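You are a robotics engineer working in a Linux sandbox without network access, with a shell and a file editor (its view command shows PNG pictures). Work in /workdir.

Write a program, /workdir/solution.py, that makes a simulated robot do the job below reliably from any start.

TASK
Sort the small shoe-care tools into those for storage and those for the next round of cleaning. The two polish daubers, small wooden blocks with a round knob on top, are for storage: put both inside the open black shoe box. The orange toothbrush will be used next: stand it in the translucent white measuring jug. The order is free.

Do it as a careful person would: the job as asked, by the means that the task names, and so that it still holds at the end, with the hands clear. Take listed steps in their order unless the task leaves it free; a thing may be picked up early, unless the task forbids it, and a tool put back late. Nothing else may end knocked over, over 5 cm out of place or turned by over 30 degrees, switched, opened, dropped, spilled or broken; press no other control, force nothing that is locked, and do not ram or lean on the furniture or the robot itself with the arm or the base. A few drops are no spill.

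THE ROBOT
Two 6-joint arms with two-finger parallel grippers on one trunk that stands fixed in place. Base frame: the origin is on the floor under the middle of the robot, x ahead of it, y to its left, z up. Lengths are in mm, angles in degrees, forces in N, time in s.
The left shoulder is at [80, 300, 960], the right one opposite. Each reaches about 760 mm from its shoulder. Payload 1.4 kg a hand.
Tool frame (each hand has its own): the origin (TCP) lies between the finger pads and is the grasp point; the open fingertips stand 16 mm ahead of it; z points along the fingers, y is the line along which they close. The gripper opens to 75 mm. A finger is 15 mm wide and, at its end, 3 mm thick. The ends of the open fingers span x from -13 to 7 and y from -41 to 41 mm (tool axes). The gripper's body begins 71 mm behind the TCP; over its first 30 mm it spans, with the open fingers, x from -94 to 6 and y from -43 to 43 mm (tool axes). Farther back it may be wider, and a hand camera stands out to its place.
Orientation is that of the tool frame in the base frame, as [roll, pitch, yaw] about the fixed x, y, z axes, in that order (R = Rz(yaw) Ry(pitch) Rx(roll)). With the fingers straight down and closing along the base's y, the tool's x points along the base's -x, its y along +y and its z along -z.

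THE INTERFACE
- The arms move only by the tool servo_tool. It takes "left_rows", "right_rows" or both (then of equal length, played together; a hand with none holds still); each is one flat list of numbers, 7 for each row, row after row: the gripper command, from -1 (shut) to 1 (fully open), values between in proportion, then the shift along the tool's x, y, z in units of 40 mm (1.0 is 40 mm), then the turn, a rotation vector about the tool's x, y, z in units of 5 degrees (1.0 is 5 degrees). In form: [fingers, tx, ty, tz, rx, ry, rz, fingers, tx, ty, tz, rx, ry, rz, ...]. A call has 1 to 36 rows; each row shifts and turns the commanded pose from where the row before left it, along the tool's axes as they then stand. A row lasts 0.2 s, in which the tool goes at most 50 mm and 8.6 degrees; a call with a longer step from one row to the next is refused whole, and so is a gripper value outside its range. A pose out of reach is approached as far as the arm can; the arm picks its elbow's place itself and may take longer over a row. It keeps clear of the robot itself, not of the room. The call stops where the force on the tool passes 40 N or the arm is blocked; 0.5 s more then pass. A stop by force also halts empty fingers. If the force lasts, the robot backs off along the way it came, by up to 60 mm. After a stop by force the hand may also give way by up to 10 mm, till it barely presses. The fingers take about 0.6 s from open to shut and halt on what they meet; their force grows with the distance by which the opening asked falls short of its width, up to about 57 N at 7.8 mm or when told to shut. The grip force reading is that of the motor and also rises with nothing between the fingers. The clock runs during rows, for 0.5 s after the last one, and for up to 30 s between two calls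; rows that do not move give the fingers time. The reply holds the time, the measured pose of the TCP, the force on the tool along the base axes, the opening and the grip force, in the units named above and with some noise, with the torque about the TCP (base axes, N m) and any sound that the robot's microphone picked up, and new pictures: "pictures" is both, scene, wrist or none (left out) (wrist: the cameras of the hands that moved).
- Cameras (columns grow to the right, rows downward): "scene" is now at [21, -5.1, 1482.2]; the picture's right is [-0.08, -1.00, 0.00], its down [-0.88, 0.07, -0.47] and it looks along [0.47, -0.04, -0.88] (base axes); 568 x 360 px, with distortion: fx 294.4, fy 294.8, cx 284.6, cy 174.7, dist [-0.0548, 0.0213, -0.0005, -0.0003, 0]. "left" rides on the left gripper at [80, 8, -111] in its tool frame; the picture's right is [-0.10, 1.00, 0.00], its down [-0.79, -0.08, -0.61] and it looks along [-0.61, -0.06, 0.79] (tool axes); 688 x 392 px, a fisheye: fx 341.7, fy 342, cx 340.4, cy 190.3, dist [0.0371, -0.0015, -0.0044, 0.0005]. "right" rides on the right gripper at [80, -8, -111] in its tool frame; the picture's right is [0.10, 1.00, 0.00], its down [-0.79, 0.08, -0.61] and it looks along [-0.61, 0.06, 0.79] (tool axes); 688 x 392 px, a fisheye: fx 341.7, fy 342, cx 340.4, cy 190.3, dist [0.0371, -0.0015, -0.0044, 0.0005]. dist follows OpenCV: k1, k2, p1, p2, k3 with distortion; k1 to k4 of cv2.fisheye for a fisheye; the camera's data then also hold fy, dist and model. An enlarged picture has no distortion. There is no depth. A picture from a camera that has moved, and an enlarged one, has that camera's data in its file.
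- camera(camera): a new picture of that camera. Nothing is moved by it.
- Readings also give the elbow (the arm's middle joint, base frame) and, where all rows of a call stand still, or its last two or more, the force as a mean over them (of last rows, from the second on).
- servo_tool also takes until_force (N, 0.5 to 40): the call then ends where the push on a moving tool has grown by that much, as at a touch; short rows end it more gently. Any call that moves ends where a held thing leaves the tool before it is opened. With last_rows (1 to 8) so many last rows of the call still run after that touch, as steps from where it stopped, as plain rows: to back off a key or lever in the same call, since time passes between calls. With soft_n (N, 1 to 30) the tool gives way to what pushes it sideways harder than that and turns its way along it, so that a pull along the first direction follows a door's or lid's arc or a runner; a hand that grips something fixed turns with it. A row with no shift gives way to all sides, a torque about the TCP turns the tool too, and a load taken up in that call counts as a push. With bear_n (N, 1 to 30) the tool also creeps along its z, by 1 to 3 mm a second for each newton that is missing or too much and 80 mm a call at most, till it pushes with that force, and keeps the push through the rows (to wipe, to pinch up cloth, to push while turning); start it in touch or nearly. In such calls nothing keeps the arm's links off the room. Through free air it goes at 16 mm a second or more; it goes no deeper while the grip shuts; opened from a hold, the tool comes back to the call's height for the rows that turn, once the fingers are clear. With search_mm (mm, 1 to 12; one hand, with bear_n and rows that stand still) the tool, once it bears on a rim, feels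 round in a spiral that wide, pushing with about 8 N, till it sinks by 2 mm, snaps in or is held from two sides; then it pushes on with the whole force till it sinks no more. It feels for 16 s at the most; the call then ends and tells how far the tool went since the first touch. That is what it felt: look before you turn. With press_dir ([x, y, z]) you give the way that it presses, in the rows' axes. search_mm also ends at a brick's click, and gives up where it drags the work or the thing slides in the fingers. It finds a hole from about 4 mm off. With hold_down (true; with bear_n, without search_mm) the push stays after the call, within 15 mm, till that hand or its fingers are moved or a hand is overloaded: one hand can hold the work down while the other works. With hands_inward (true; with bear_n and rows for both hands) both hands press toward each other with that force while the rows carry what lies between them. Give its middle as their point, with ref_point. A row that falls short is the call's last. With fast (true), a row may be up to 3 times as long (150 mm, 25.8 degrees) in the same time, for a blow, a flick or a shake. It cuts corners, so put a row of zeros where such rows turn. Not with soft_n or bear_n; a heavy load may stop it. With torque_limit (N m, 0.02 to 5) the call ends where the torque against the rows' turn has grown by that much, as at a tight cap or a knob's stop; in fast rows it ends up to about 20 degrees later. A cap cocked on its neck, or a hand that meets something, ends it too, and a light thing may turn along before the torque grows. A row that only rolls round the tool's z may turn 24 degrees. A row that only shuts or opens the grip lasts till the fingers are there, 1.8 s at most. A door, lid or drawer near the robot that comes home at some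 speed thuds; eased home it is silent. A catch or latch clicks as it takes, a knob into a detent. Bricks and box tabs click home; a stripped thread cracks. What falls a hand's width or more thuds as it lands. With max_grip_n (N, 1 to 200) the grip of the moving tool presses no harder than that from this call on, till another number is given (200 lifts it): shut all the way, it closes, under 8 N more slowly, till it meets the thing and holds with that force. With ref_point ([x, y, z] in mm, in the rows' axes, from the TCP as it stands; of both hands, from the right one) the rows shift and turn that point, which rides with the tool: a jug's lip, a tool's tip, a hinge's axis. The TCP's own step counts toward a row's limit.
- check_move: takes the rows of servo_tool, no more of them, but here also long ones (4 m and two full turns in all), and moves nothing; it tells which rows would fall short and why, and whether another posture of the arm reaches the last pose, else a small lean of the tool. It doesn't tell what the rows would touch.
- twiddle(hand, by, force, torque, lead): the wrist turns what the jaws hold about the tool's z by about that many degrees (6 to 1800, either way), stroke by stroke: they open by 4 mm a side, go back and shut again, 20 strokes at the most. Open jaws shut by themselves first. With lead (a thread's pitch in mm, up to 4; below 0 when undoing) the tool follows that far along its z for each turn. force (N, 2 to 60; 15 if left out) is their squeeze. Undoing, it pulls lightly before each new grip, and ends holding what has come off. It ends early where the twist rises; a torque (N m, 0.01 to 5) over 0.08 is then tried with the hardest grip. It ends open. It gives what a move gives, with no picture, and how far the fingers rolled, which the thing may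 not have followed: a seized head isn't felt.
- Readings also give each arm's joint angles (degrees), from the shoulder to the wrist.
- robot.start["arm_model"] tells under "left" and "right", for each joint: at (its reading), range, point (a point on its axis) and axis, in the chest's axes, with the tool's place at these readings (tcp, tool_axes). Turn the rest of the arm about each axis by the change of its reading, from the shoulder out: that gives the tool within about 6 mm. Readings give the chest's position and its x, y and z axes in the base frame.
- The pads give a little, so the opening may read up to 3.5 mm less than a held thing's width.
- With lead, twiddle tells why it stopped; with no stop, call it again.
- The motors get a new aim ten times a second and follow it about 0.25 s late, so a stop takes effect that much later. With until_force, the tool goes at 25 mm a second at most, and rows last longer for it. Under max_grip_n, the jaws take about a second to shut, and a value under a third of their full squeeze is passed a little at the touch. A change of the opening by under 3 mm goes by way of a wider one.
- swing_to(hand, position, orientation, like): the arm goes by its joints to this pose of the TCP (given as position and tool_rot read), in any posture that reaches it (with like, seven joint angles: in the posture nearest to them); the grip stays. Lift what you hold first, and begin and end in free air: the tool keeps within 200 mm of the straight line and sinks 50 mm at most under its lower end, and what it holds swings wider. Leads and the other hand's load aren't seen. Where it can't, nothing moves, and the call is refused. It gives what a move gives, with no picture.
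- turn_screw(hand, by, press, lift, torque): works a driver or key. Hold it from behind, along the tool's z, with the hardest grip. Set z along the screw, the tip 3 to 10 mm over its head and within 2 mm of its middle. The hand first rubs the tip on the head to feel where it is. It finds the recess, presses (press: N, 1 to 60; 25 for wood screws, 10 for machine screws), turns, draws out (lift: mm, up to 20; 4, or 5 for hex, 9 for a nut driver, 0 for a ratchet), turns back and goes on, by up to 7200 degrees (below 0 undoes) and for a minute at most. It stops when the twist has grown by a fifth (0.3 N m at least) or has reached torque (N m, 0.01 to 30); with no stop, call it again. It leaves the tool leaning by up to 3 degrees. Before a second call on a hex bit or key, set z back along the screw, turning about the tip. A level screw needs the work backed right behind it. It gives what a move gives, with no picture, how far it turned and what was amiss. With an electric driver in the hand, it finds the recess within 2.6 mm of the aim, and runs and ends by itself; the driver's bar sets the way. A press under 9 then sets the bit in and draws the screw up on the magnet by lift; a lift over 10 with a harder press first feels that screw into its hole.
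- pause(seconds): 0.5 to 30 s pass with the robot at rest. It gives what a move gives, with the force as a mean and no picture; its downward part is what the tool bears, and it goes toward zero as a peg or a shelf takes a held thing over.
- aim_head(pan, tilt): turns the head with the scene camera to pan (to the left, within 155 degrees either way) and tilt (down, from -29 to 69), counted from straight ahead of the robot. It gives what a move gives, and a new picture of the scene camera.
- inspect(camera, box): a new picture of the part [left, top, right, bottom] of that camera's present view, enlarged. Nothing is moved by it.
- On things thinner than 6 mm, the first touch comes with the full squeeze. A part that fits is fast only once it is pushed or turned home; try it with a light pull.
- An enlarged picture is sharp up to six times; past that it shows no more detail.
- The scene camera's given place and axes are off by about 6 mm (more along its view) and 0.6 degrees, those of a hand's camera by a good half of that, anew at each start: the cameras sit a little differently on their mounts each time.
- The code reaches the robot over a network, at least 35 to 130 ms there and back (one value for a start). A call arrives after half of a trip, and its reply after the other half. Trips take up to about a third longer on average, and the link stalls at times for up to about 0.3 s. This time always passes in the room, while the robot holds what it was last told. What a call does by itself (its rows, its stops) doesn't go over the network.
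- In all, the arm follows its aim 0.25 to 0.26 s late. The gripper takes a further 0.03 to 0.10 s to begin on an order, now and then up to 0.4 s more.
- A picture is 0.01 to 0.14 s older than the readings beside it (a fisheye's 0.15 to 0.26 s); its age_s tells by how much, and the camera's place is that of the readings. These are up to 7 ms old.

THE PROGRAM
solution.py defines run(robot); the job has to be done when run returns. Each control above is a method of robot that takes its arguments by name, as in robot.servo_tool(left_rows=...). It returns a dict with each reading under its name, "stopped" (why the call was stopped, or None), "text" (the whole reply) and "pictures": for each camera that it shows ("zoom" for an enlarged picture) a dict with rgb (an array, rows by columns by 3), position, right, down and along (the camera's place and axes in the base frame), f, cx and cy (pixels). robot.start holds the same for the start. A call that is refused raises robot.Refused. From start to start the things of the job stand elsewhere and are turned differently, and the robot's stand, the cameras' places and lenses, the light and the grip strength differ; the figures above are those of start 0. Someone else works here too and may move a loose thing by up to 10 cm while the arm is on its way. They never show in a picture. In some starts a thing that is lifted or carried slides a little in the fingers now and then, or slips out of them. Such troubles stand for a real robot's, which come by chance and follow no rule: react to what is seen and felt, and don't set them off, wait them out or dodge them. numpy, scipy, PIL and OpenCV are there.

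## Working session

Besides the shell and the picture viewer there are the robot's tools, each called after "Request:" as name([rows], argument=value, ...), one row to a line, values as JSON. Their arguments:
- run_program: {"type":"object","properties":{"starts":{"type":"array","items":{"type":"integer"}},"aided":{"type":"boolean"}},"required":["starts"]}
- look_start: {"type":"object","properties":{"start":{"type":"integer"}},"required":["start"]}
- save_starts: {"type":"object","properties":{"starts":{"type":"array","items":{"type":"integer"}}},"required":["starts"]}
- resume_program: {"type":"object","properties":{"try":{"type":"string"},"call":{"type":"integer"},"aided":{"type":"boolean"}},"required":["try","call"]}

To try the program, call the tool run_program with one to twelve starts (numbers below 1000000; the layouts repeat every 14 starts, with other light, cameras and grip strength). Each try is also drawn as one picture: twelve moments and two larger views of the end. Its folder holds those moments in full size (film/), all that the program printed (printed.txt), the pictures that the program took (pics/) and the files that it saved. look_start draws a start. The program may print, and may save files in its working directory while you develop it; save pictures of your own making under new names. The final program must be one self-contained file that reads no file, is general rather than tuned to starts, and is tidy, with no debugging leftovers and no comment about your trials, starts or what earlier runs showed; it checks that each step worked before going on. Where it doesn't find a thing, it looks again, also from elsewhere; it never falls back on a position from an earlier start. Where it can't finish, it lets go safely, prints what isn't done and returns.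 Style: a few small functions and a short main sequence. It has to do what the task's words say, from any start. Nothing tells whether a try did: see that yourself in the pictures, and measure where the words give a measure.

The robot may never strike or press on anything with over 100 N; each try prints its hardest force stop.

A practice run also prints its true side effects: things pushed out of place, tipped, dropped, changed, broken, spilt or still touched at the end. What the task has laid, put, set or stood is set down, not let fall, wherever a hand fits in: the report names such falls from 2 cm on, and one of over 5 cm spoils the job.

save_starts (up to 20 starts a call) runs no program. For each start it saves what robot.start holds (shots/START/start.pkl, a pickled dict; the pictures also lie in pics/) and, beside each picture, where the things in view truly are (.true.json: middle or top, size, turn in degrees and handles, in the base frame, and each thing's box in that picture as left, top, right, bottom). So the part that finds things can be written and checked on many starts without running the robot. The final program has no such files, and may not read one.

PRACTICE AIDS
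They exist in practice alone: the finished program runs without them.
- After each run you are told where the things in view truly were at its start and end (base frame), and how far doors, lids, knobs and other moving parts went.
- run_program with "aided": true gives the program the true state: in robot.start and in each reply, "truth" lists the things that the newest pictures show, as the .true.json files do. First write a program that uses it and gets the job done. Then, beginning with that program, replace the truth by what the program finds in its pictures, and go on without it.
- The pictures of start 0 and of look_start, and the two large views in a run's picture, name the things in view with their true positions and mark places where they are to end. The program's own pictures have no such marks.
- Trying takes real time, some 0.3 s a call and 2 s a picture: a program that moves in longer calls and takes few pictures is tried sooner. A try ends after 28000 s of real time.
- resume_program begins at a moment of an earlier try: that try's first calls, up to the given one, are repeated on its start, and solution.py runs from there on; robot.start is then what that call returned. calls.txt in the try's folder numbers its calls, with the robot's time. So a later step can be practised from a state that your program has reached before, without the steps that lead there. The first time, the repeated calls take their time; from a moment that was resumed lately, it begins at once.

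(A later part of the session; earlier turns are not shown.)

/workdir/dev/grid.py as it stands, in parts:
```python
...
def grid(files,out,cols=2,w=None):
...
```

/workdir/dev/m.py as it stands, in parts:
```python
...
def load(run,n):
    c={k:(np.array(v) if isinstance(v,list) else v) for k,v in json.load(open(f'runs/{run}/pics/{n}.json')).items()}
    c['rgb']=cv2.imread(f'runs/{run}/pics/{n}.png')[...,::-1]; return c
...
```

```bash
cd /workdir && cat dev/stub.py dev/e4.py dev/tp.py dev/models.py dev/grid.py dev/build.sh
```

```text
np.set_printoptions(precision=1,suppress=True,linewidth=190)
def from_truth(truth):
    sc=Scene(); cl=[]; things=[]; edge=450
    for t in truth:
        n=t['name'];x,y=t['centre'][:2]
        if 'yaw' not in t:
            if 'scrubber handle' in n: cl+=[(x,y,785,30),(x+40,y-20,780,40),(x+90,y-45,775,35)]; edge=x-761+448
            continue
        P=shift(x,y,TABLE)@turn(Z,t['yaw'])
        if 'dauber' in n:
            things.append(Thing(DAUBERS[0],P))
            if t.get('tilt',0)>30: print('TOPPLED',t)
        if n=='toothbrush': things.append(Thing(TOOTHBRUSH,P@shift(-95)))
        if n=='shoe box': sc.box=Thing(BOX,P)
        if n=='measuring jug': sc.jug=Thing(JUG,P@shift(-14))
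        if n=='wooden shoe brush': cl+=[(*origin(P@shift(d,0,15)),27) for d in (-50,0,50)]
        if n=='toothbrush' and t['centre'][2]>790: things.pop(); 
    for t in things:
        (sc.stored if past_box_wall(sc.box,origin(t.pose))<0 else sc.loose).append(t)
    G=np.stack(np.indices(MAP_SHAPE),-1)*MAP_CELL+MAP_CORNER
    sc.clutter=np.maximum(np.min([norm(G-c[:2])-c[3] for c in np.array(cl+[(0,0,0,0)])],0),0); sc.edge=edge
    return sc
def desc(hand,T):
    z=T[:3,2]
    return f"{hand} p{np.round(origin(T))} tilt {np.degrees(np.arccos(-z[2])):.0f} az {np.degrees(np.arctan2(z[1],z[0])):.0f} yz {np.degrees(np.arcsin(T[2,1])):.0f} sp {solve_arm(hand,T)[1]:.0f}"
def dmove(m):
    return f'{m.thing.kind.name} Q {m.quality:.0f} {"home" if m.home else "DETOUR"} '+desc(m.hand,m.thing.pose@m.grip)+' -> '+desc('',m.goal@m.grip,) if 0 else f'{m.thing.kind.name} Q {m.quality:.0f} {"home" if m.home else "DETOUR"} '+desc(m.hand,m.thing.pose@m.grip)+' -> '+desc(m.hand,m.goal@m.grip)[len(m.hand):]
import pickle
LOG=[]
_play=Hand.play
def play(self,tools,**o):
    ok=_play(self,tools,**o); r=self.reading; h=self.name
    TR.append(' '.join(map(str,('   ',h[0],r['time_s'],len(tools)-1,'p',origin(self.tool),'err',origin(self.tool)-origin(tools[-1]) if not np.allclose(tools[-1],np.eye(4)) else '','F',r[h+'_ft_force'],'gap',self.gap,r[h+'_grasp_force'],r['stopped'] or '', [l for l in r['text'].split('\n') if 'sound' in l or 'short' in l or 'hear' in l] or '', [l for l in r['text'].split('\n') if l.startswith(h+'_mean') or not l.startswith(('left','right','time','chest','head'))] if 'bear_n' in o else ''))))
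    open('trace.txt','w').write('\n'.join(TR))
    return ok
TR=[]
def say(*a): TR.append(' '.join(map(str,a))); open('trace.txt','w').write('\n'.join(TR))
Hand.play=play
def zoom_at(robot,cam,P,half):
    d=P-cam['position']; z=d@cam['along']; u=cam['cx']+cam['f']*(d@cam['right'])/z; v=cam['cy']+cam['f']*(d@cam['down'])/z; w=half*cam['f']/z
    return robot.inspect(camera='scene',box=[int(max(u-w,0)),int(max(v-w*.63,0)),int(min(u+w,568)),int(min(v+w*.63,360))])
HANDS={}
def snap(robot,label,hand=None,P=None,half=150,**kw):
    e=dict(label=label,tools={n:(h.tool,h.gap) for n,h in HANDS.items()},**kw)
    if hand is not None:
        r=robot.camera(camera=hand.name); e['wrist']=r['pictures'][hand.name]; e['tool']=hand.tool; e['hand']=hand.name; e['gap']=hand.gap; e['truth']=r.get('truth')
    if P is not None:
        r=zoom_at(robot,CAM[0],P,half); e['zoom']=r['pictures']['zoom']; e['truth']=r.get('truth')
    for t in e['truth']:
        old=KNOWN.get(t['name'])
        if old and norm(np.subtract(old['centre'],t['centre']))>4: say('  CHANGED at',label,t['name'],old['centre'],'->',t['centre'],t.get('tilt'),old.get('yaw'),t.get('yaw'))
        KNOWN[t['name']]=t
    e['all']=list(KNOWN.values())
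    LOG.append(e); pickle.dump(LOG,open('log.pkl','wb')); return e
CAM=[];KNOWN={}
MID=np.array([590,60,800.])
def run(robot):
    hands={n:Hand(robot,n) for n in SIDES}; HANDS.update(hands)
    for h in hands.values():
        h.follow(way_up(h.name,h.tool,origin(h.tool),110*Z)+[PARKED[h.name]])
    r=robot.aim_head(pan=0,tilt=52); CAM.append(r['pictures']['scene'])
    for t in r['truth']: KNOWN[t['name']]=t
    for k in range(9):
        e=snap(robot,'overview',None,MID,560)
        sc=from_truth(e['all'])
        if k==0 or not sc.loose:
            for t in sc.loose+[sc.box,sc.jug]:
                snap(robot,'close',None,origin(t.pose@shift(95 if t.kind is TOOTHBRUSH else 0,0,40)),300 if t.kind is BOX else 190,kind=t.kind.name,pose=t.pose)
        if not sc.loose: print('done',k); break
        if min(t.pose[0,3] for t in sc.loose)<330: print('floor'); break
        m=plan_move(sc)
        if not m: print('no plan'); break
        say(dmove(m)); th=m.thing
        h=hands[m.hand]; brush=th.kind is TOOTHBRUSH
        kw=dict(kind=th.kind.name,pose=th.pose,grip=m.grip,goal=m.goal)
        way=reach_way(m.hand,th.pose,m.grip,LIFT)
        h.opening=th.kind.gap if brush else roomy_gap(sc,th,m.hand,way[0])
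        h.follow(way_across(sc,th,m.hand,h.tool,way[-1])); h.settle(way[-1],8)
        h.follow(way[-2:0:-1],step=20); h.settle(way[1],4)
        e=snap(robot,'hover',h,MID,560,**kw)
        now=min([t for t in from_truth(e['all']).loose if t.kind is th.kind],key=lambda t:norm(origin(t.pose)-origin(th.pose)),default=th)
        if norm(origin(now.pose)-origin(th.pose))>5:
            say('MOVED',origin(now.pose)); h.follow(way[2:]+way_across(sc,th,m.hand,way[-1],PARKED[m.hand])); continue
        if brush:
            t=shift(z=14)@way[0]; h.follow([t],step=10); h.settle(t)
            say('sank',h.touch_down(),'below nominal',way[0][2,3]-h.tool[2,3])
        else:
            t=shift(z=2)@way[0]; h.follow([t],step=10); h.settle(t)
        snap(robot,'at',h,**kw)
        h.set_fingers(0)
        def inhand(e):
            exp=place(h.tool@np.linalg.inv(m.grip),np.array([[95,0,8] if brush else [0,0,40.]]))[0]
            t=min([t for t in e['all'] if t['name'][-5:]==th.kind.name[-5:] and 'shoe' not in t['name']],key=lambda t:norm(t['centre']-exp))
            say('  in hand',e['label'],t['centre'],'off',t['centre']-exp,'tilt',t.get('tilt'),'gap',h.gap)
        up=lift_way(m.hand,th.pose,m.grip,LIFT)
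        down=lift_way(m.hand,m.goal,m.grip,m.entry)
        ok=h.gap>.8 and h.follow(up[1:],step=20)
        ok=ok and h.follow(way_across(sc,th,m.hand,h.tool,down[-1],m.grip))
        if ok: h.settle(down[-1],5)
        e=snap(robot,'above' if ok else 'lost',h,origin(h.tool)-80*Z,300,**kw); inhand(e)
        t=shift(z=16)@down[0]
        ok=ok and h.follow(down[-2:1:-1]+[t],step=15)
        if not ok or h.gap<.8:
            say('LOST'); print('LOST'); h.opening=th.kind.gap; h.follow(way_up(h.name,h.tool,origin(h.tool),100*Z)+[PARKED[m.hand]]); continue
        h.settle(t,4)
        say('sank',h.touch_down(),'below nominal',down[0][2,3]-h.tool[2,3])
        e=snap(robot,'down',h,origin(h.tool)-40*Z,220,**kw); inhand(e)
        h.set_fingers(roomy_gap(sc,th,m.hand,h.tool))
        way=way_up(m.hand,h.tool,origin(h.tool),m.entry)
        h.follow(way[:2],step=15)
        h.follow(way[2:]+way_across(sc,th,m.hand,way[-1],PARKED[m.hand]))
import sys,json,time,os
os.environ['OMP_NUM_THREADS']='1';os.environ['OPENBLAS_NUM_THREADS']='1'
exec(''.join(open(f'src/{n}').read() for n in ('1_geom.py','2_things.py','4_plan.py'))+open('dev/stub.py').read())
def scn(s):
    sc=from_truth(json.load(open(f'shots/{s%14}/pics/000_scene.true.json'))['things'])
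    if s>=14:
        rng=np.random.default_rng(s)
        for _ in range(200):
            th=sc.loose[rng.integers(3)]; a=rng.uniform(0,6.3); d=rng.uniform(30,100)
            m=shift(th.kind.balls[:,0].mean())
            P=shift(d*np.cos(a),d*np.sin(a))@th.pose@m@turn(Z,rng.uniform(-30,30))@np.linalg.inv(m)
            b=place(P,th.kind.balls[:,:3])
            if (room_around(sc,th,b)-th.kind.balls[:,3]).min()>15 and origin(P@m)[0]>sc.edge+15 and past_box_wall(sc.box,origin(P@m))>0 and b[:,0].mean()<720: th.pose=P; break
    return sc
def sim(s):
    sc=scn(s)
    for k in range(9):
        if not sc.loose: break
        t0=time.time(); m=plan_move(sc)
        if not m: print(s,'NONE',[(t.kind.name,origin(t.pose)) for t in sc.loose],flush=True); break
        th=m.thing
        a=lift_way(m.hand,th.pose,m.grip,LIFT)[-1]; b=lift_way(m.hand,m.goal,m.grip,m.entry)[-1]
        w=np.array(way_across(sc,th,m.hand,a,b,m.grip)); p=joint_path(m.hand,[a,*w],4)
        print(s,f't{time.time()-t0:.1f}',dmove(m),f'| room {clearance(sc,th,m.hand,p,m.grip).min():.0f} sp {solve_arm(m.hand,p)[1].min():.0f} top {p[:,2,3].max()-max(a[2,3],b[2,3]):.0f} xmin {p[:,0,3].min():.0f}',flush=True)
        sc.loose.remove(th)
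        (sc.stored if m.home else sc.loose).append(Thing(th.kind,m.goal))
if __name__=='__main__':
    for s in map(int,sys.argv[1:]): sim(s)
import numpy as np, cv2
def project(cam,P):
    d=(np.asarray(P,float)-cam['position'])@np.array([cam['right'],cam['down'],cam['along']]).T
    xy=d[...,:2]/np.maximum(d[...,2:],1.0)
    r=np.linalg.norm(xy,axis=-1,keepdims=True)+1e-9
    k=cam.get('dist')
    if cam.get('model')=='fisheye':
        t=np.arctan(r); xy=xy/r*t*(1+k[0]*t**2+k[1]*t**4+k[2]*t**6+k[3]*t**8)
    elif k is not None:
        xy=xy*(1+k[0]*r**2+k[1]*r**4)
    return xy*[cam['f'],cam.get('fy',cam['f'])]+[cam['cx'],cam['cy']]
A=np.linspace(0,2*np.pi,20,endpoint=False)
def ring(r,z,x=0): return np.c_[x+r*np.cos(A),r*np.sin(A),z+0*A]
def lathe(*prof): return np.vstack([ring(r,z) for r,z in prof])
def slab(lx,ly,z0,z1,c=0,x=0):
    return np.array([(x+sx*(lx/2-a),sy*(ly/2-b),z) for sx in(-1,1) for sy in(-1,1) for a,b in((c,0),(0,c)) for z in(z0,z1)])
def rod(*prof): return np.vstack([np.c_[x+0*A,w*np.cos(A),4+h*np.sin(A)] for x,w,h in prof])
DAUBER=[slab(46,34,20,30,4),lathe((8,30),(7.5,52)),lathe((7.5,52),(12.5,68),(12.5,74),(8,78),(2,80))]
BRUSH=[rod((-95,3,2),(-90,6,4),(-72,6.5,4)),rod((-72,6.5,4),(-40,7.5,4),(2,4.5,3)),rod((2,4.5,3),(55,2.5,2)),np.vstack([rod((55,2.5,2)),slab(30,12,1,6,3,80)]),slab(26,10,6,17,2,81)]
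JUG=[lathe((50,0),(60,145)),np.vstack([lathe((50,100),(60,145)),[[-72,0,145]]]),slab(36,20,122,138,0,74),slab(10,20,30,130,0,95)]
BOX=[slab(311,191,0,116),slab(305,185,116,116)]
def place(parts,x,y,yaw,z=750):
    c,s=np.cos(np.radians(yaw)),np.sin(np.radians(yaw))
    R=np.array([[c,-s,0],[s,c,0],[0,0,1]])
    return [p@R.T+[x,y,z] for p in parts]
def truth_parts(truth):
    out={}
    for t in truth:
        n=t['name'];x,y=t['centre'][:2]
        if 'dauber' in n: out[n]=place(DAUBER,x,y,t['yaw'])
        if n=='toothbrush': out[n]=place(BRUSH,x,y,t['yaw'])
        if n=='shoe box': out[n]=place(BOX,x,y,t['yaw'])
        if n=='measuring jug':
            a=np.radians(t['yaw']); out[n]=place(JUG,x-14*np.cos(a),y-14*np.sin(a),t['yaw'])
    return out
def draw(im,cam,parts,k=1,col=(0,255,0),off=(0,0)):
    for p in parts:
        h=cv2.convexHull(((project(cam,p)+off+.5)*k*16-8).astype(np.int32))
        cv2.polylines(im,[h],True,col,1,cv2.LINE_AA,4)
import sys,cv2,numpy as np
def grid(files,out,cols=2,w=None):
    ims=[cv2.imread(f) if isinstance(f,str) else f for f in files]
    if w: ims=[cv2.resize(i,(w,int(i.shape[0]*w/i.shape[1])),interpolation=cv2.INTER_AREA if w<i.shape[1] else cv2.INTER_CUBIC) for i in ims]
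    H=max(i.shape[0] for i in ims);W=max(i.shape[1] for i in ims)
    n=-(-len(ims)//cols)
    m=np.zeros((n*H,cols*W,3),np.uint8)
    for k,i in enumerate(ims):
        m[k//cols*H:k//cols*H+i.shape[0],k%cols*W:k%cols*W+i.shape[1]]=i
    cv2.imwrite(out,m)
if __name__=='__main__':
    grid(sys.argv[3:],sys.argv[1],int(sys.argv[2]))
#!/bin/bash
cd /workdir
cat "$@" > solution.py; python3 -m py_compile solution.py
```

```bash
cd /workdir && nproc && free -g | head -2 && cat > dev/v1.py <<'E'
import pickle,glob,cv2,numpy as np,sys
sys.path.insert(0,'dev')
from grid import grid
ims=[]
for d in sorted(glob.glob('runs/008_*')):
    L=pickle.load(open(d+'/log.pkl','rb'))
    print(d,[e['label'][0]+e.get('kind','')[:1] for e in L])
    ims.append(L[0]['zoom']['rgb'][...,::-1])
grid(ims,'dev/v.png',3)
print(L[0]['truth'])
E
python3 dev/v1.py
```

```text
2
               total        used        free      shared  buff/cache   available
Mem:               3           0           3           0           0           3
runs/008_start14 ['o', 'cd', 'cd', 'ct', 'cs', 'cm', 'hd', 'ad', 'ad', 'dd', 'o', 'hd', 'ad', 'ad', 'dd', 'o', 'ht', 'o', 'ht', 'at', 'at', 'dt', 'o', 'ht', 'at', 'at', 'dt', 'o', 'cs', 'cm']
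runs/008_start15 ['o', 'cd', 'cd', 'ct', 'cs', 'cm', 'hd', 'ad', 'ad', 'dd', 'o', 'hd', 'ad', 'ad', 'dd', 'o', 'ht', 'at', 'at', 'dt', 'o', 'cs', 'cm']
runs/008_start16 ['o', 'cd', 'cd', 'ct', 'cs', 'cm', 'hd', 'ad', 'ad', 'dd', 'o', 'hd', 'ad', 'ad', 'dd', 'o', 'ht', 'at', 'at', 'dt', 'o', 'cs', 'cm']
runs/008_start17 ['o', 'cd', 'cd', 'ct', 'cs', 'cm', 'hd', 'ad', 'ad', 'dd', 'o', 'hd', 'ad', 'ad', 'dd', 'o', 'ht', 'at', 'at', 'dt', 'o', 'ht', 'at', 'at', 'dt', 'o', 'cs', 'cm']
runs/008_start20 ['o', 'cd', 'cd', 'ct', 'cs', 'cm', 'hd', 'ad', 'ad', 'dd', 'o', 'ht', 'at', 'at', 'dt', 'o', 'ht', 'at', 'at', 'dt', 'o', 'hd', 'ad', 'ad', 'dd', 'o', 'hd', 'ad', 'ad', 'dd', 'o', 'cs', 'cm']
runs/008_start22 ['o', 'cd', 'cd', 'ct', 'cs', 'cm', 'hd', 'ad', 'ld', 'o', 'ht', 'o', 'ht', 'at', 'at', 'dt', 'o', 'ht', 'at', 'at', 'dt', 'o', 'hd', 'ad', 'ad', 'dd', 'o', 'hd', 'ad', 'ad', 'dd', 'o', 'hd', 'ad', 'ad', 'dd', 'o', 'cs', 'cm']
runs/008_start23 ['o', 'cd', 'cd', 'ct', 'cs', 'cm', 'hd', 'ad', 'ad', 'dd', 'o', 'hd', 'ad', 'ad', 'dd', 'o', 'ht', 'at', 'at', 'dt', 'o', 'cs', 'cm']
runs/008_start24 ['o', 'cd', 'cd', 'ct', 'cs', 'cm', 'hd', 'ad', 'ad', 'dd', 'o', 'ht', 'at', 'at', 'dt', 'o', 'ht', 'at', 'at', 'dt', 'o', 'hd', 'ad', 'ad', 'dd', 'o', 'cs', 'cm']
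runs/008_start25 ['o', 'cd', 'cd', 'ct', 'cs', 'cm', 'hd', 'ad', 'ad', 'dd', 'o', 'hd', 'ad', 'ad', 'dd', 'o', 'ht', 'o', 'ht', 'at', 'at', 'dt', 'o', 'cs', 'cm']
runs/008_start26 ['o', 'cd', 'cd', 'ct', 'cs', 'cm', 'hd', 'ad', 'ad', 'dd', 'o', 'hd', 'ad', 'ad', 'dd', 'o', 'ht', 'at', 'at', 'dt', 'o', 'cs', 'cm']
runs/008_start27 ['o', 'cd', 'cd', 'ct', 'cs', 'cm', 'hd', 'ad', 'ad', 'dd', 'o', 'hd', 'ad', 'ad', 'dd', 'o', 'ht', 'at', 'at', 'dt', 'o', 'cs', 'cm']
runs/008_start32 ['o', 'cd', 'cd', 'ct', 'cs', 'cm', 'hd', 'ad', 'ad', 'dd', 'o', 'hd', 'ad', 'ad', 'dd', 'o', 'ht', 'o', 'ht', 'at', 'at', 'dt', 'o', 'ht', 'at', 'at', 'dt', 'o', 'cs', 'cm']
[{'name': 'black polish dauber', 'centre': [471.0, 78.0, 790.0], 'size': [46.0, 34.0, 80.0], 'yaw': 126.0, 'tilt': 0, 'foot_top_z': [750.0, 830.0]}, {'name': 'shoe box', 'centre': [473.0, 325.0, 808.0], 'size': [311.0, 191.0, 116.0], 'yaw': -94.0, 'tilt': 0, 'foot_top_z': [750.0, 866.0]}, {'name': 'brown polish dauber', 'centre': [637.0, 167.0, 790.0], 'size': [46.0, 34.0, 80.0], 'yaw': -88.0, 'tilt': 0, 'foot_top_z': [750.0, 830.0]}, {'name': 'toothbrush', 'centre': [470.0, -29.0, 758.0], 'size': [190.0, 15.0, 17.0], 'yaw': 153.0, 'tilt': 0, 'foot_top_z': [750.0, 767.0], 'handles': [[504.0, -46.0, 754.0]]}, {'name': 'measuring jug', 'centre': [470.0, -252.0, 822.0], 'size': [173.0, 120.0, 145.0], 'yaw': 13.0, 'tilt': 0, 'foot_top_z': [750.0, 895.0], 'handles': [[548.0, -233.0, 830.0]]}, {'name': 'front box flap', 'centre': [680.0, 535.0, 954.0], 'handles': [[651.0, 546.0, 884.0]], 'moves': 'turns', 'axis': [0.02, -1.0, 0.01], 'pivot': [711.0, 672.0, 1038.0], 'now': 0.1, 'shut_open': [-245.0, 0.0]}]
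```

View /workdir/dev/v.png

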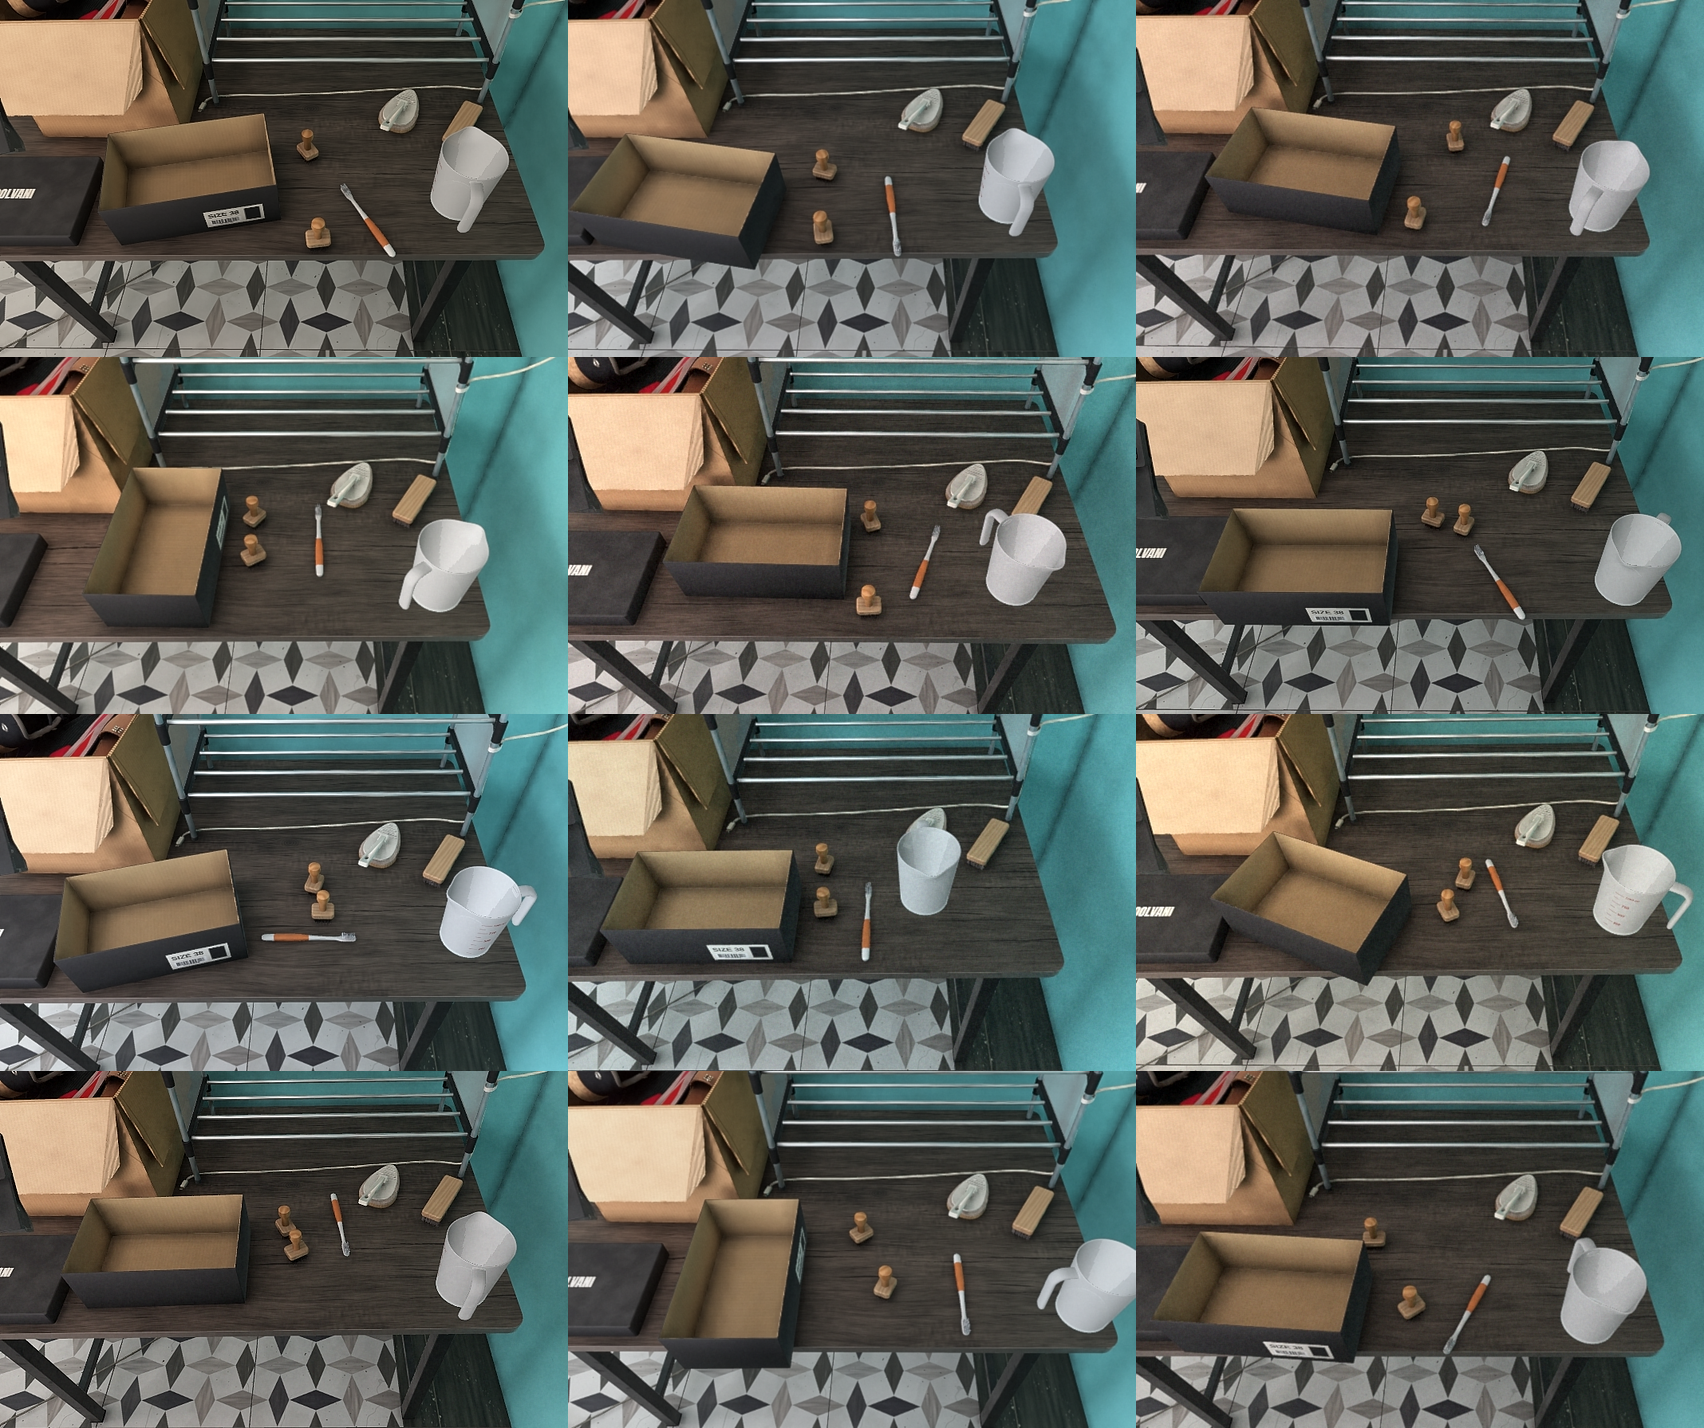

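```bash
cd /workdir && cat > dev/v1.py <<'E'
import pickle,glob,cv2,numpy as np,sys
sys.path.insert(0,'dev')
from grid import grid
ims=[]
for d in sorted(glob.glob('runs/008_*')):
    L=pickle.load(open(d+'/log.pkl','rb'))
    ims+=[e['wrist']['rgb'][...,::-1] for e in L if e['label']==sys.argv[1] and e['kind']==sys.argv[2]]
print(len(ims))
a=int(sys.argv[3])
grid(ims[a:a+16],'dev/v.png',4,460)
E
python3 dev/v1.py hover dauber 0; cp dev/v.png dev/v1.png; python3 dev/v1.py hover toothbrush 0
```

```text
27
22
```

View /workdir/dev/v1.png

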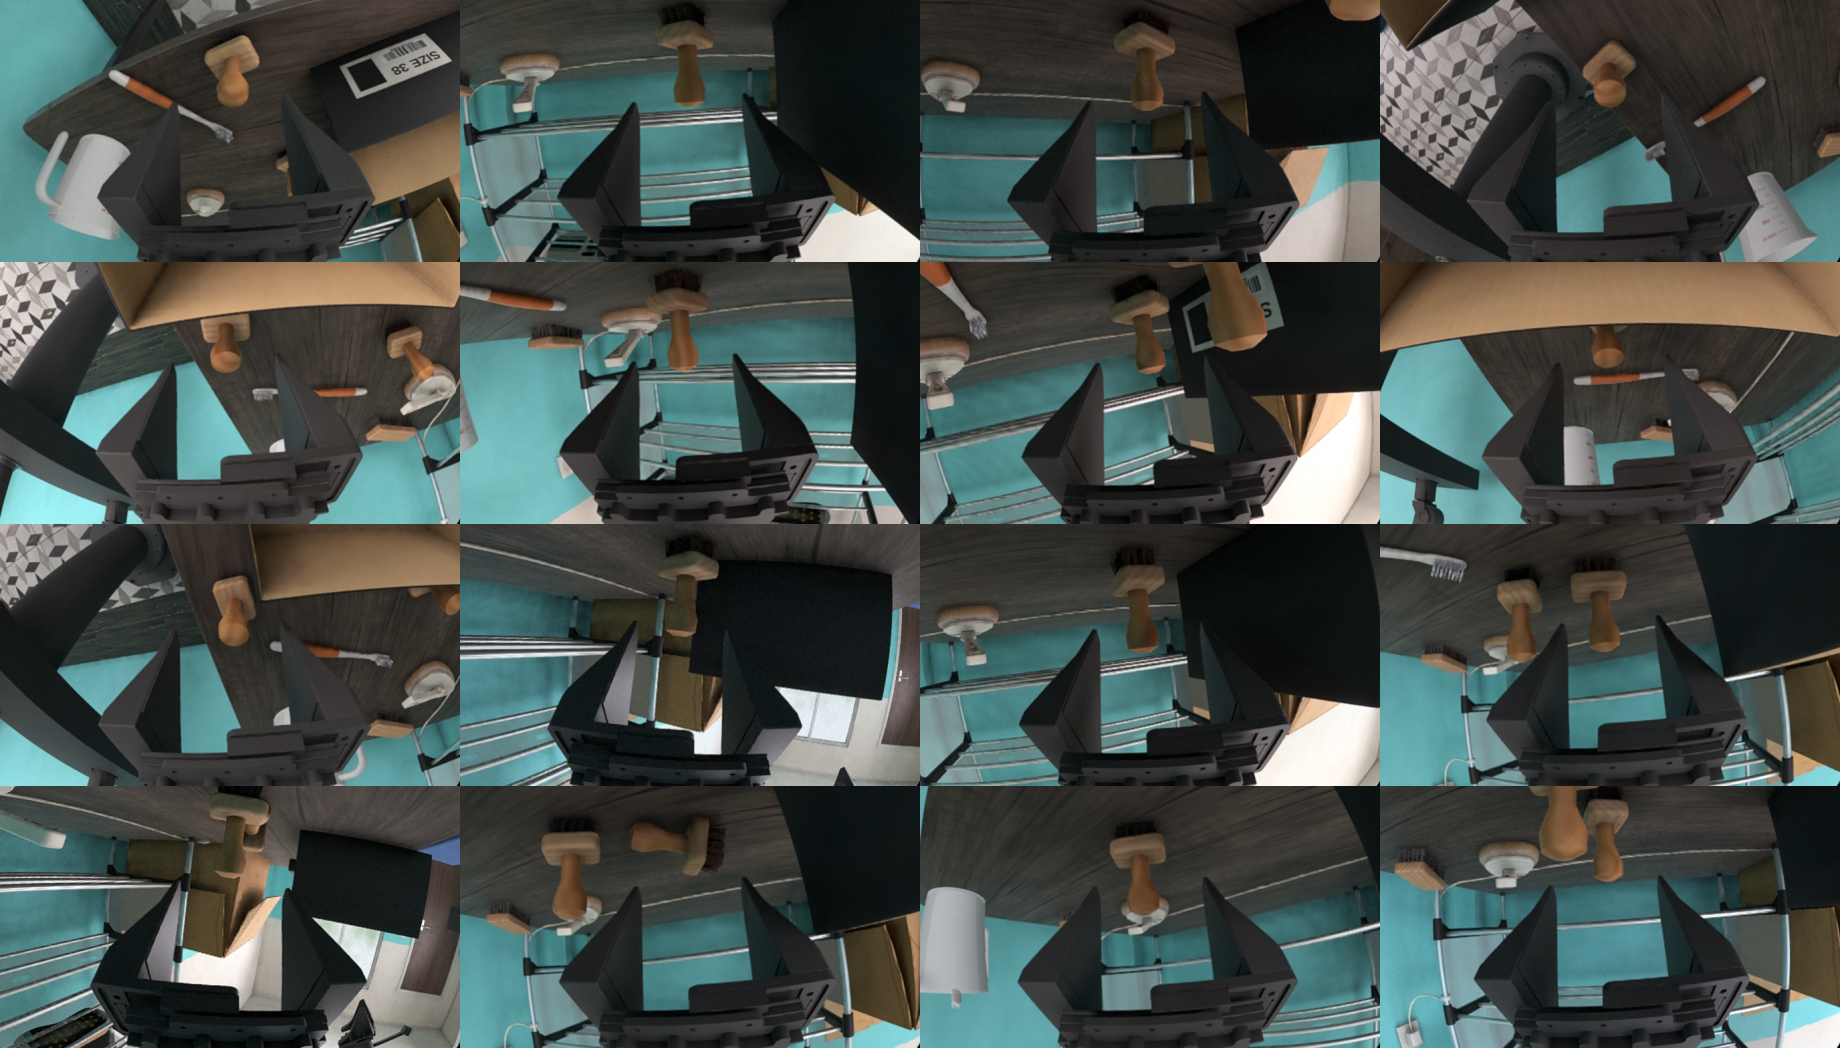

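View /workdir/dev/v.png

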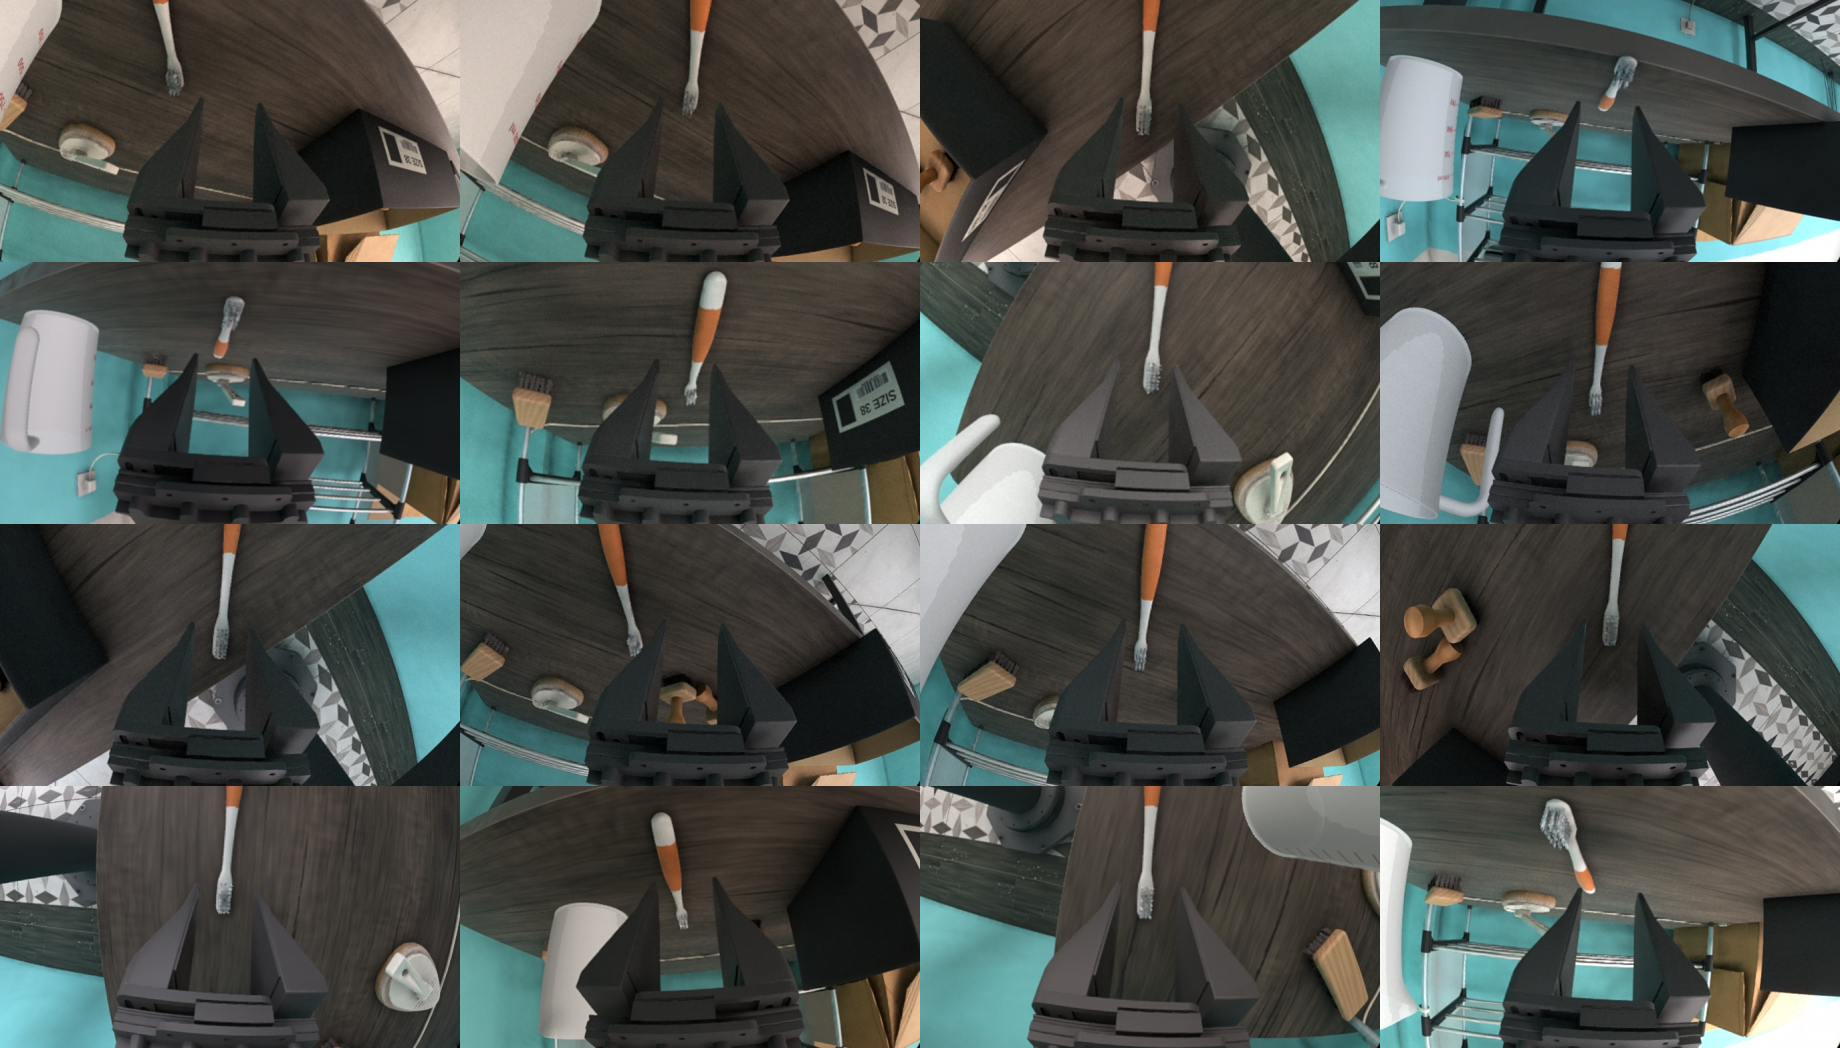

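```bash
cd /workdir && cat > dev/v1.py <<'E'
import pickle,glob,cv2,numpy as np,sys
sys.path.insert(0,'dev')
from grid import grid
ims=[]
for d in sorted(glob.glob('runs/008_*')):
    L=pickle.load(open(d+'/log.pkl','rb'))
    for e in L:
        if e['label']==sys.argv[1] and e['kind']==sys.argv[2] and e['goal'][2,3]>752:
            ims+=[cv2.resize(e['wrist']['rgb'][...,::-1],(460,289)),e['zoom']['rgb'][...,::-1]]
print(len(ims))
a=int(sys.argv[3])
grid(ims[a:a+24],'dev/v.png',4,460)
E
python3 dev/v1.py above toothbrush 0
```

```text
24
```

View /workdir/dev/v.png

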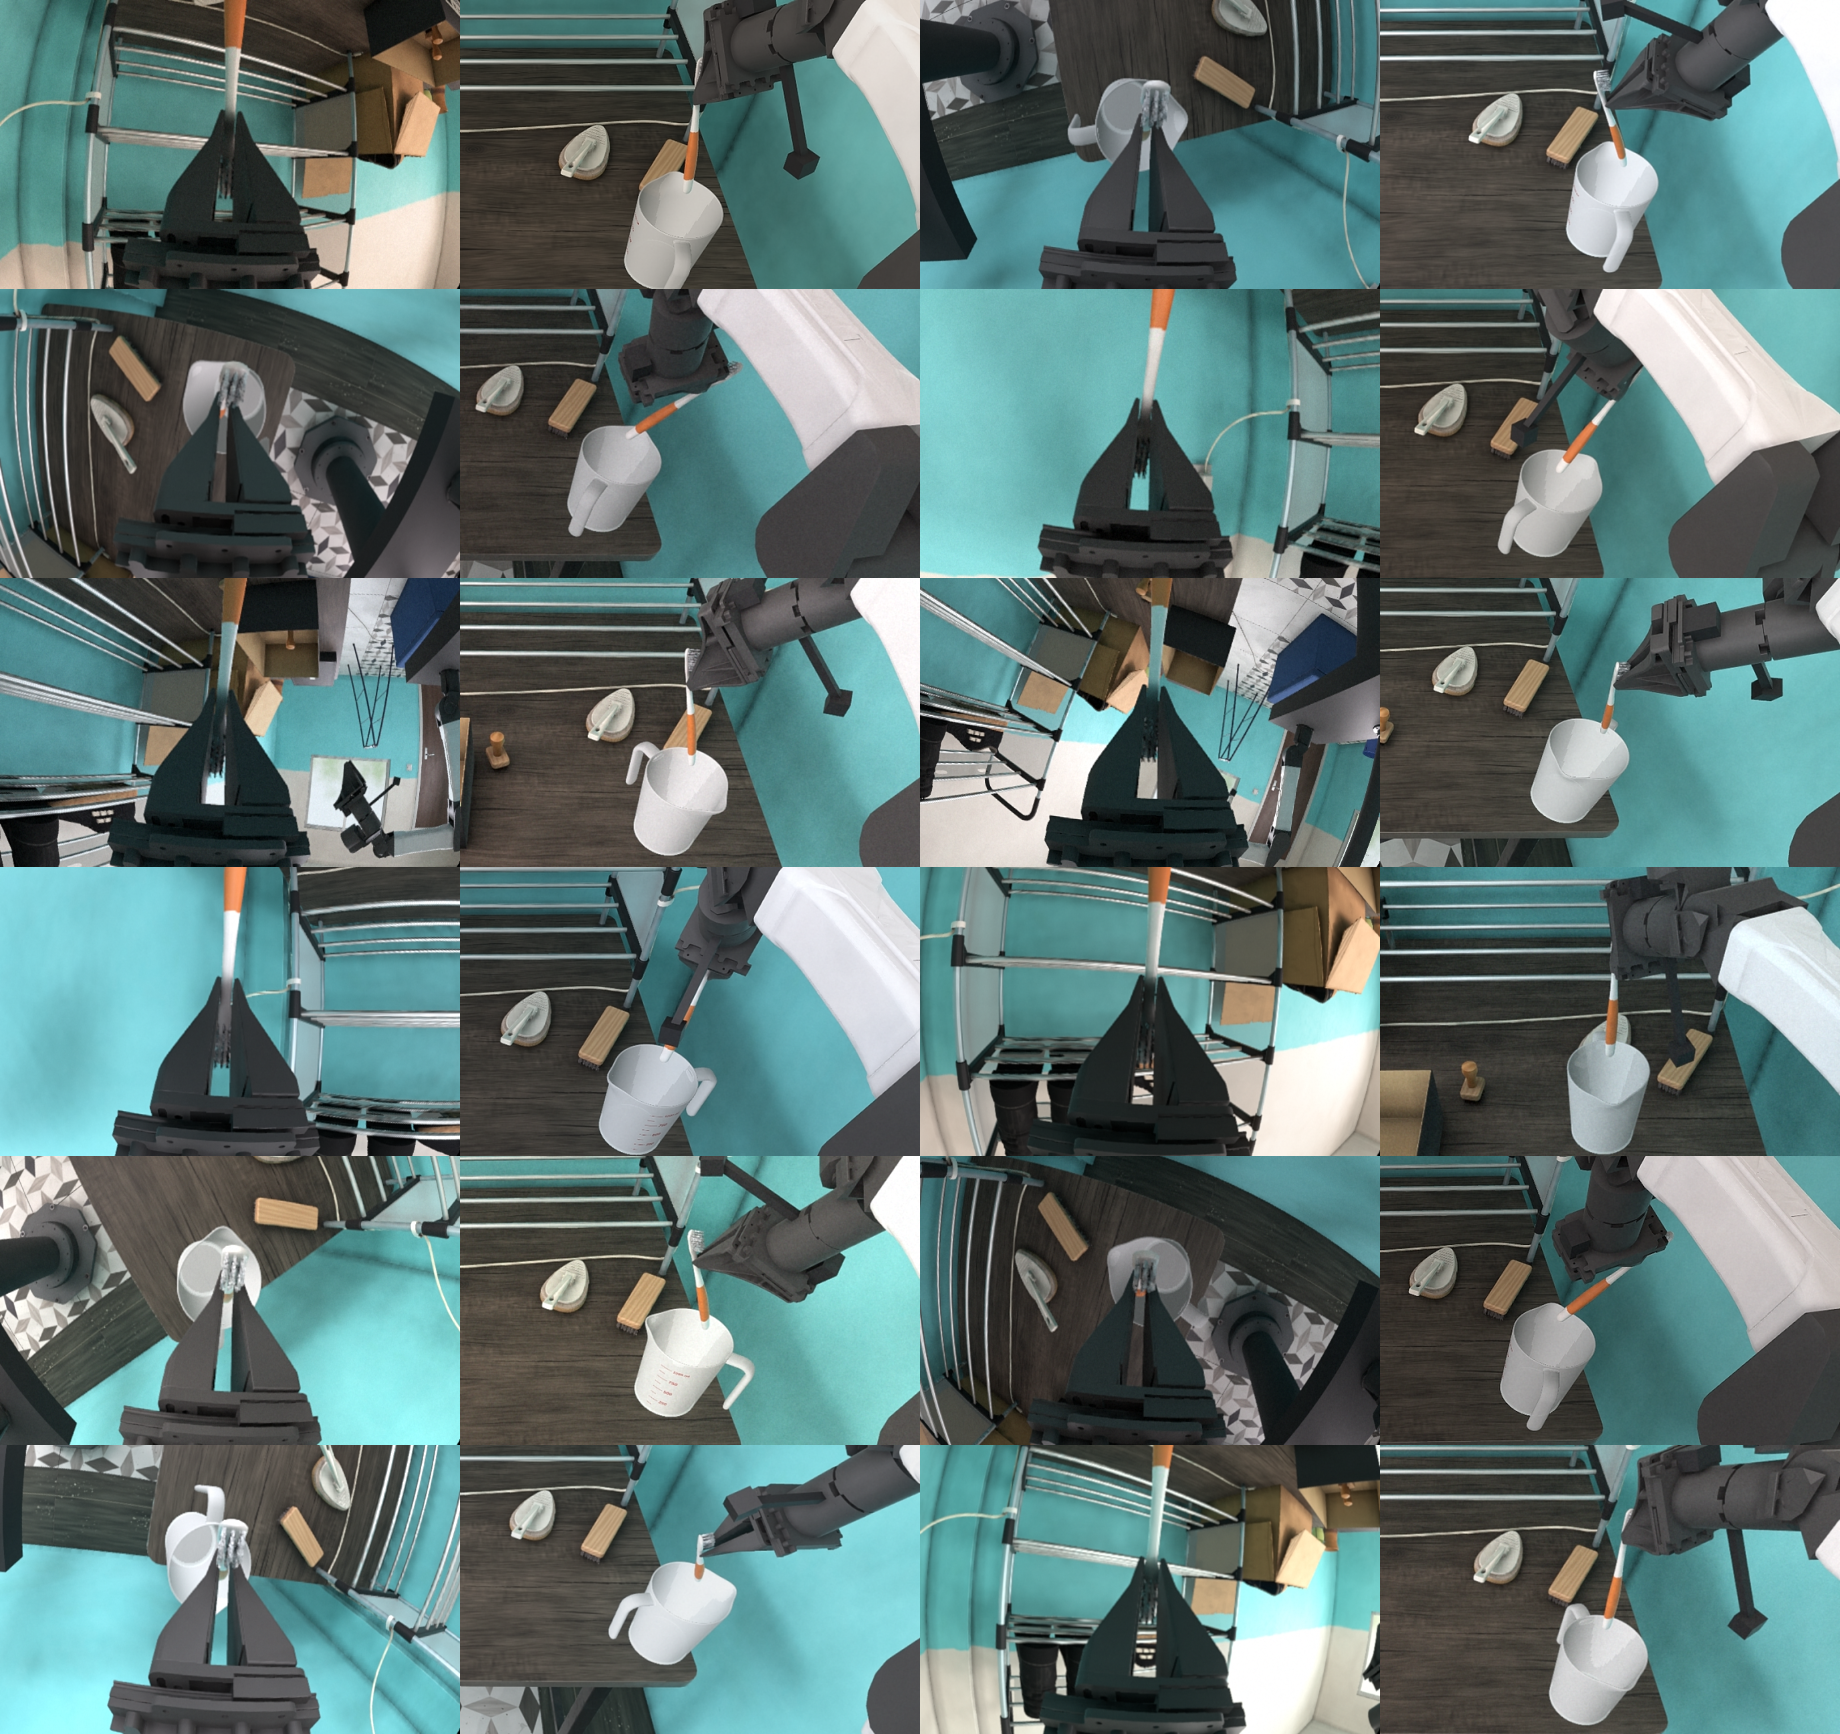

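```bash
cd /workdir && cat > dev/v1.py <<'E'
import pickle,glob,cv2,numpy as np,sys
sys.path.insert(0,'dev')
from grid import grid
def ramp(v,a,b): return np.clip((v-a)/(b-a),0,1)
def ev(rgb):
    L=np.log(rgb.astype(np.float32)+15); r,g,b=np.moveaxis(L,-1,0)
    dark=np.percentile(g,25)
    wood=ramp(r-b,.3,.5)
    orange=ramp(r-g,.35,.55)
    white=ramp(L.min(-1)-dark,.4,.8)*ramp(L.max(-1)-L.min(-1),.38,.25)
    return (np.dstack([white,wood*(1-orange)*.7+white*0,wood])*255).astype(np.uint8)
ims=[]
for d in sorted(glob.glob('runs/008_*'))[int(sys.argv[1]):][:6]:
    L=pickle.load(open(d+'/log.pkl','rb'))
    ims.append(ev(L[0]['zoom']['rgb']))
    H=[e for e in L if e['label']=='hover']
    ims.append(ev(H[1]['wrist']['rgb']))
    ims.append(ev([e for e in H if e['kind']=='toothbrush'][0]['wrist']['rgb']))
grid(ims,'dev/v.png',3,500)
E
python3 dev/v1.py 3
```

```text
(no output)
```

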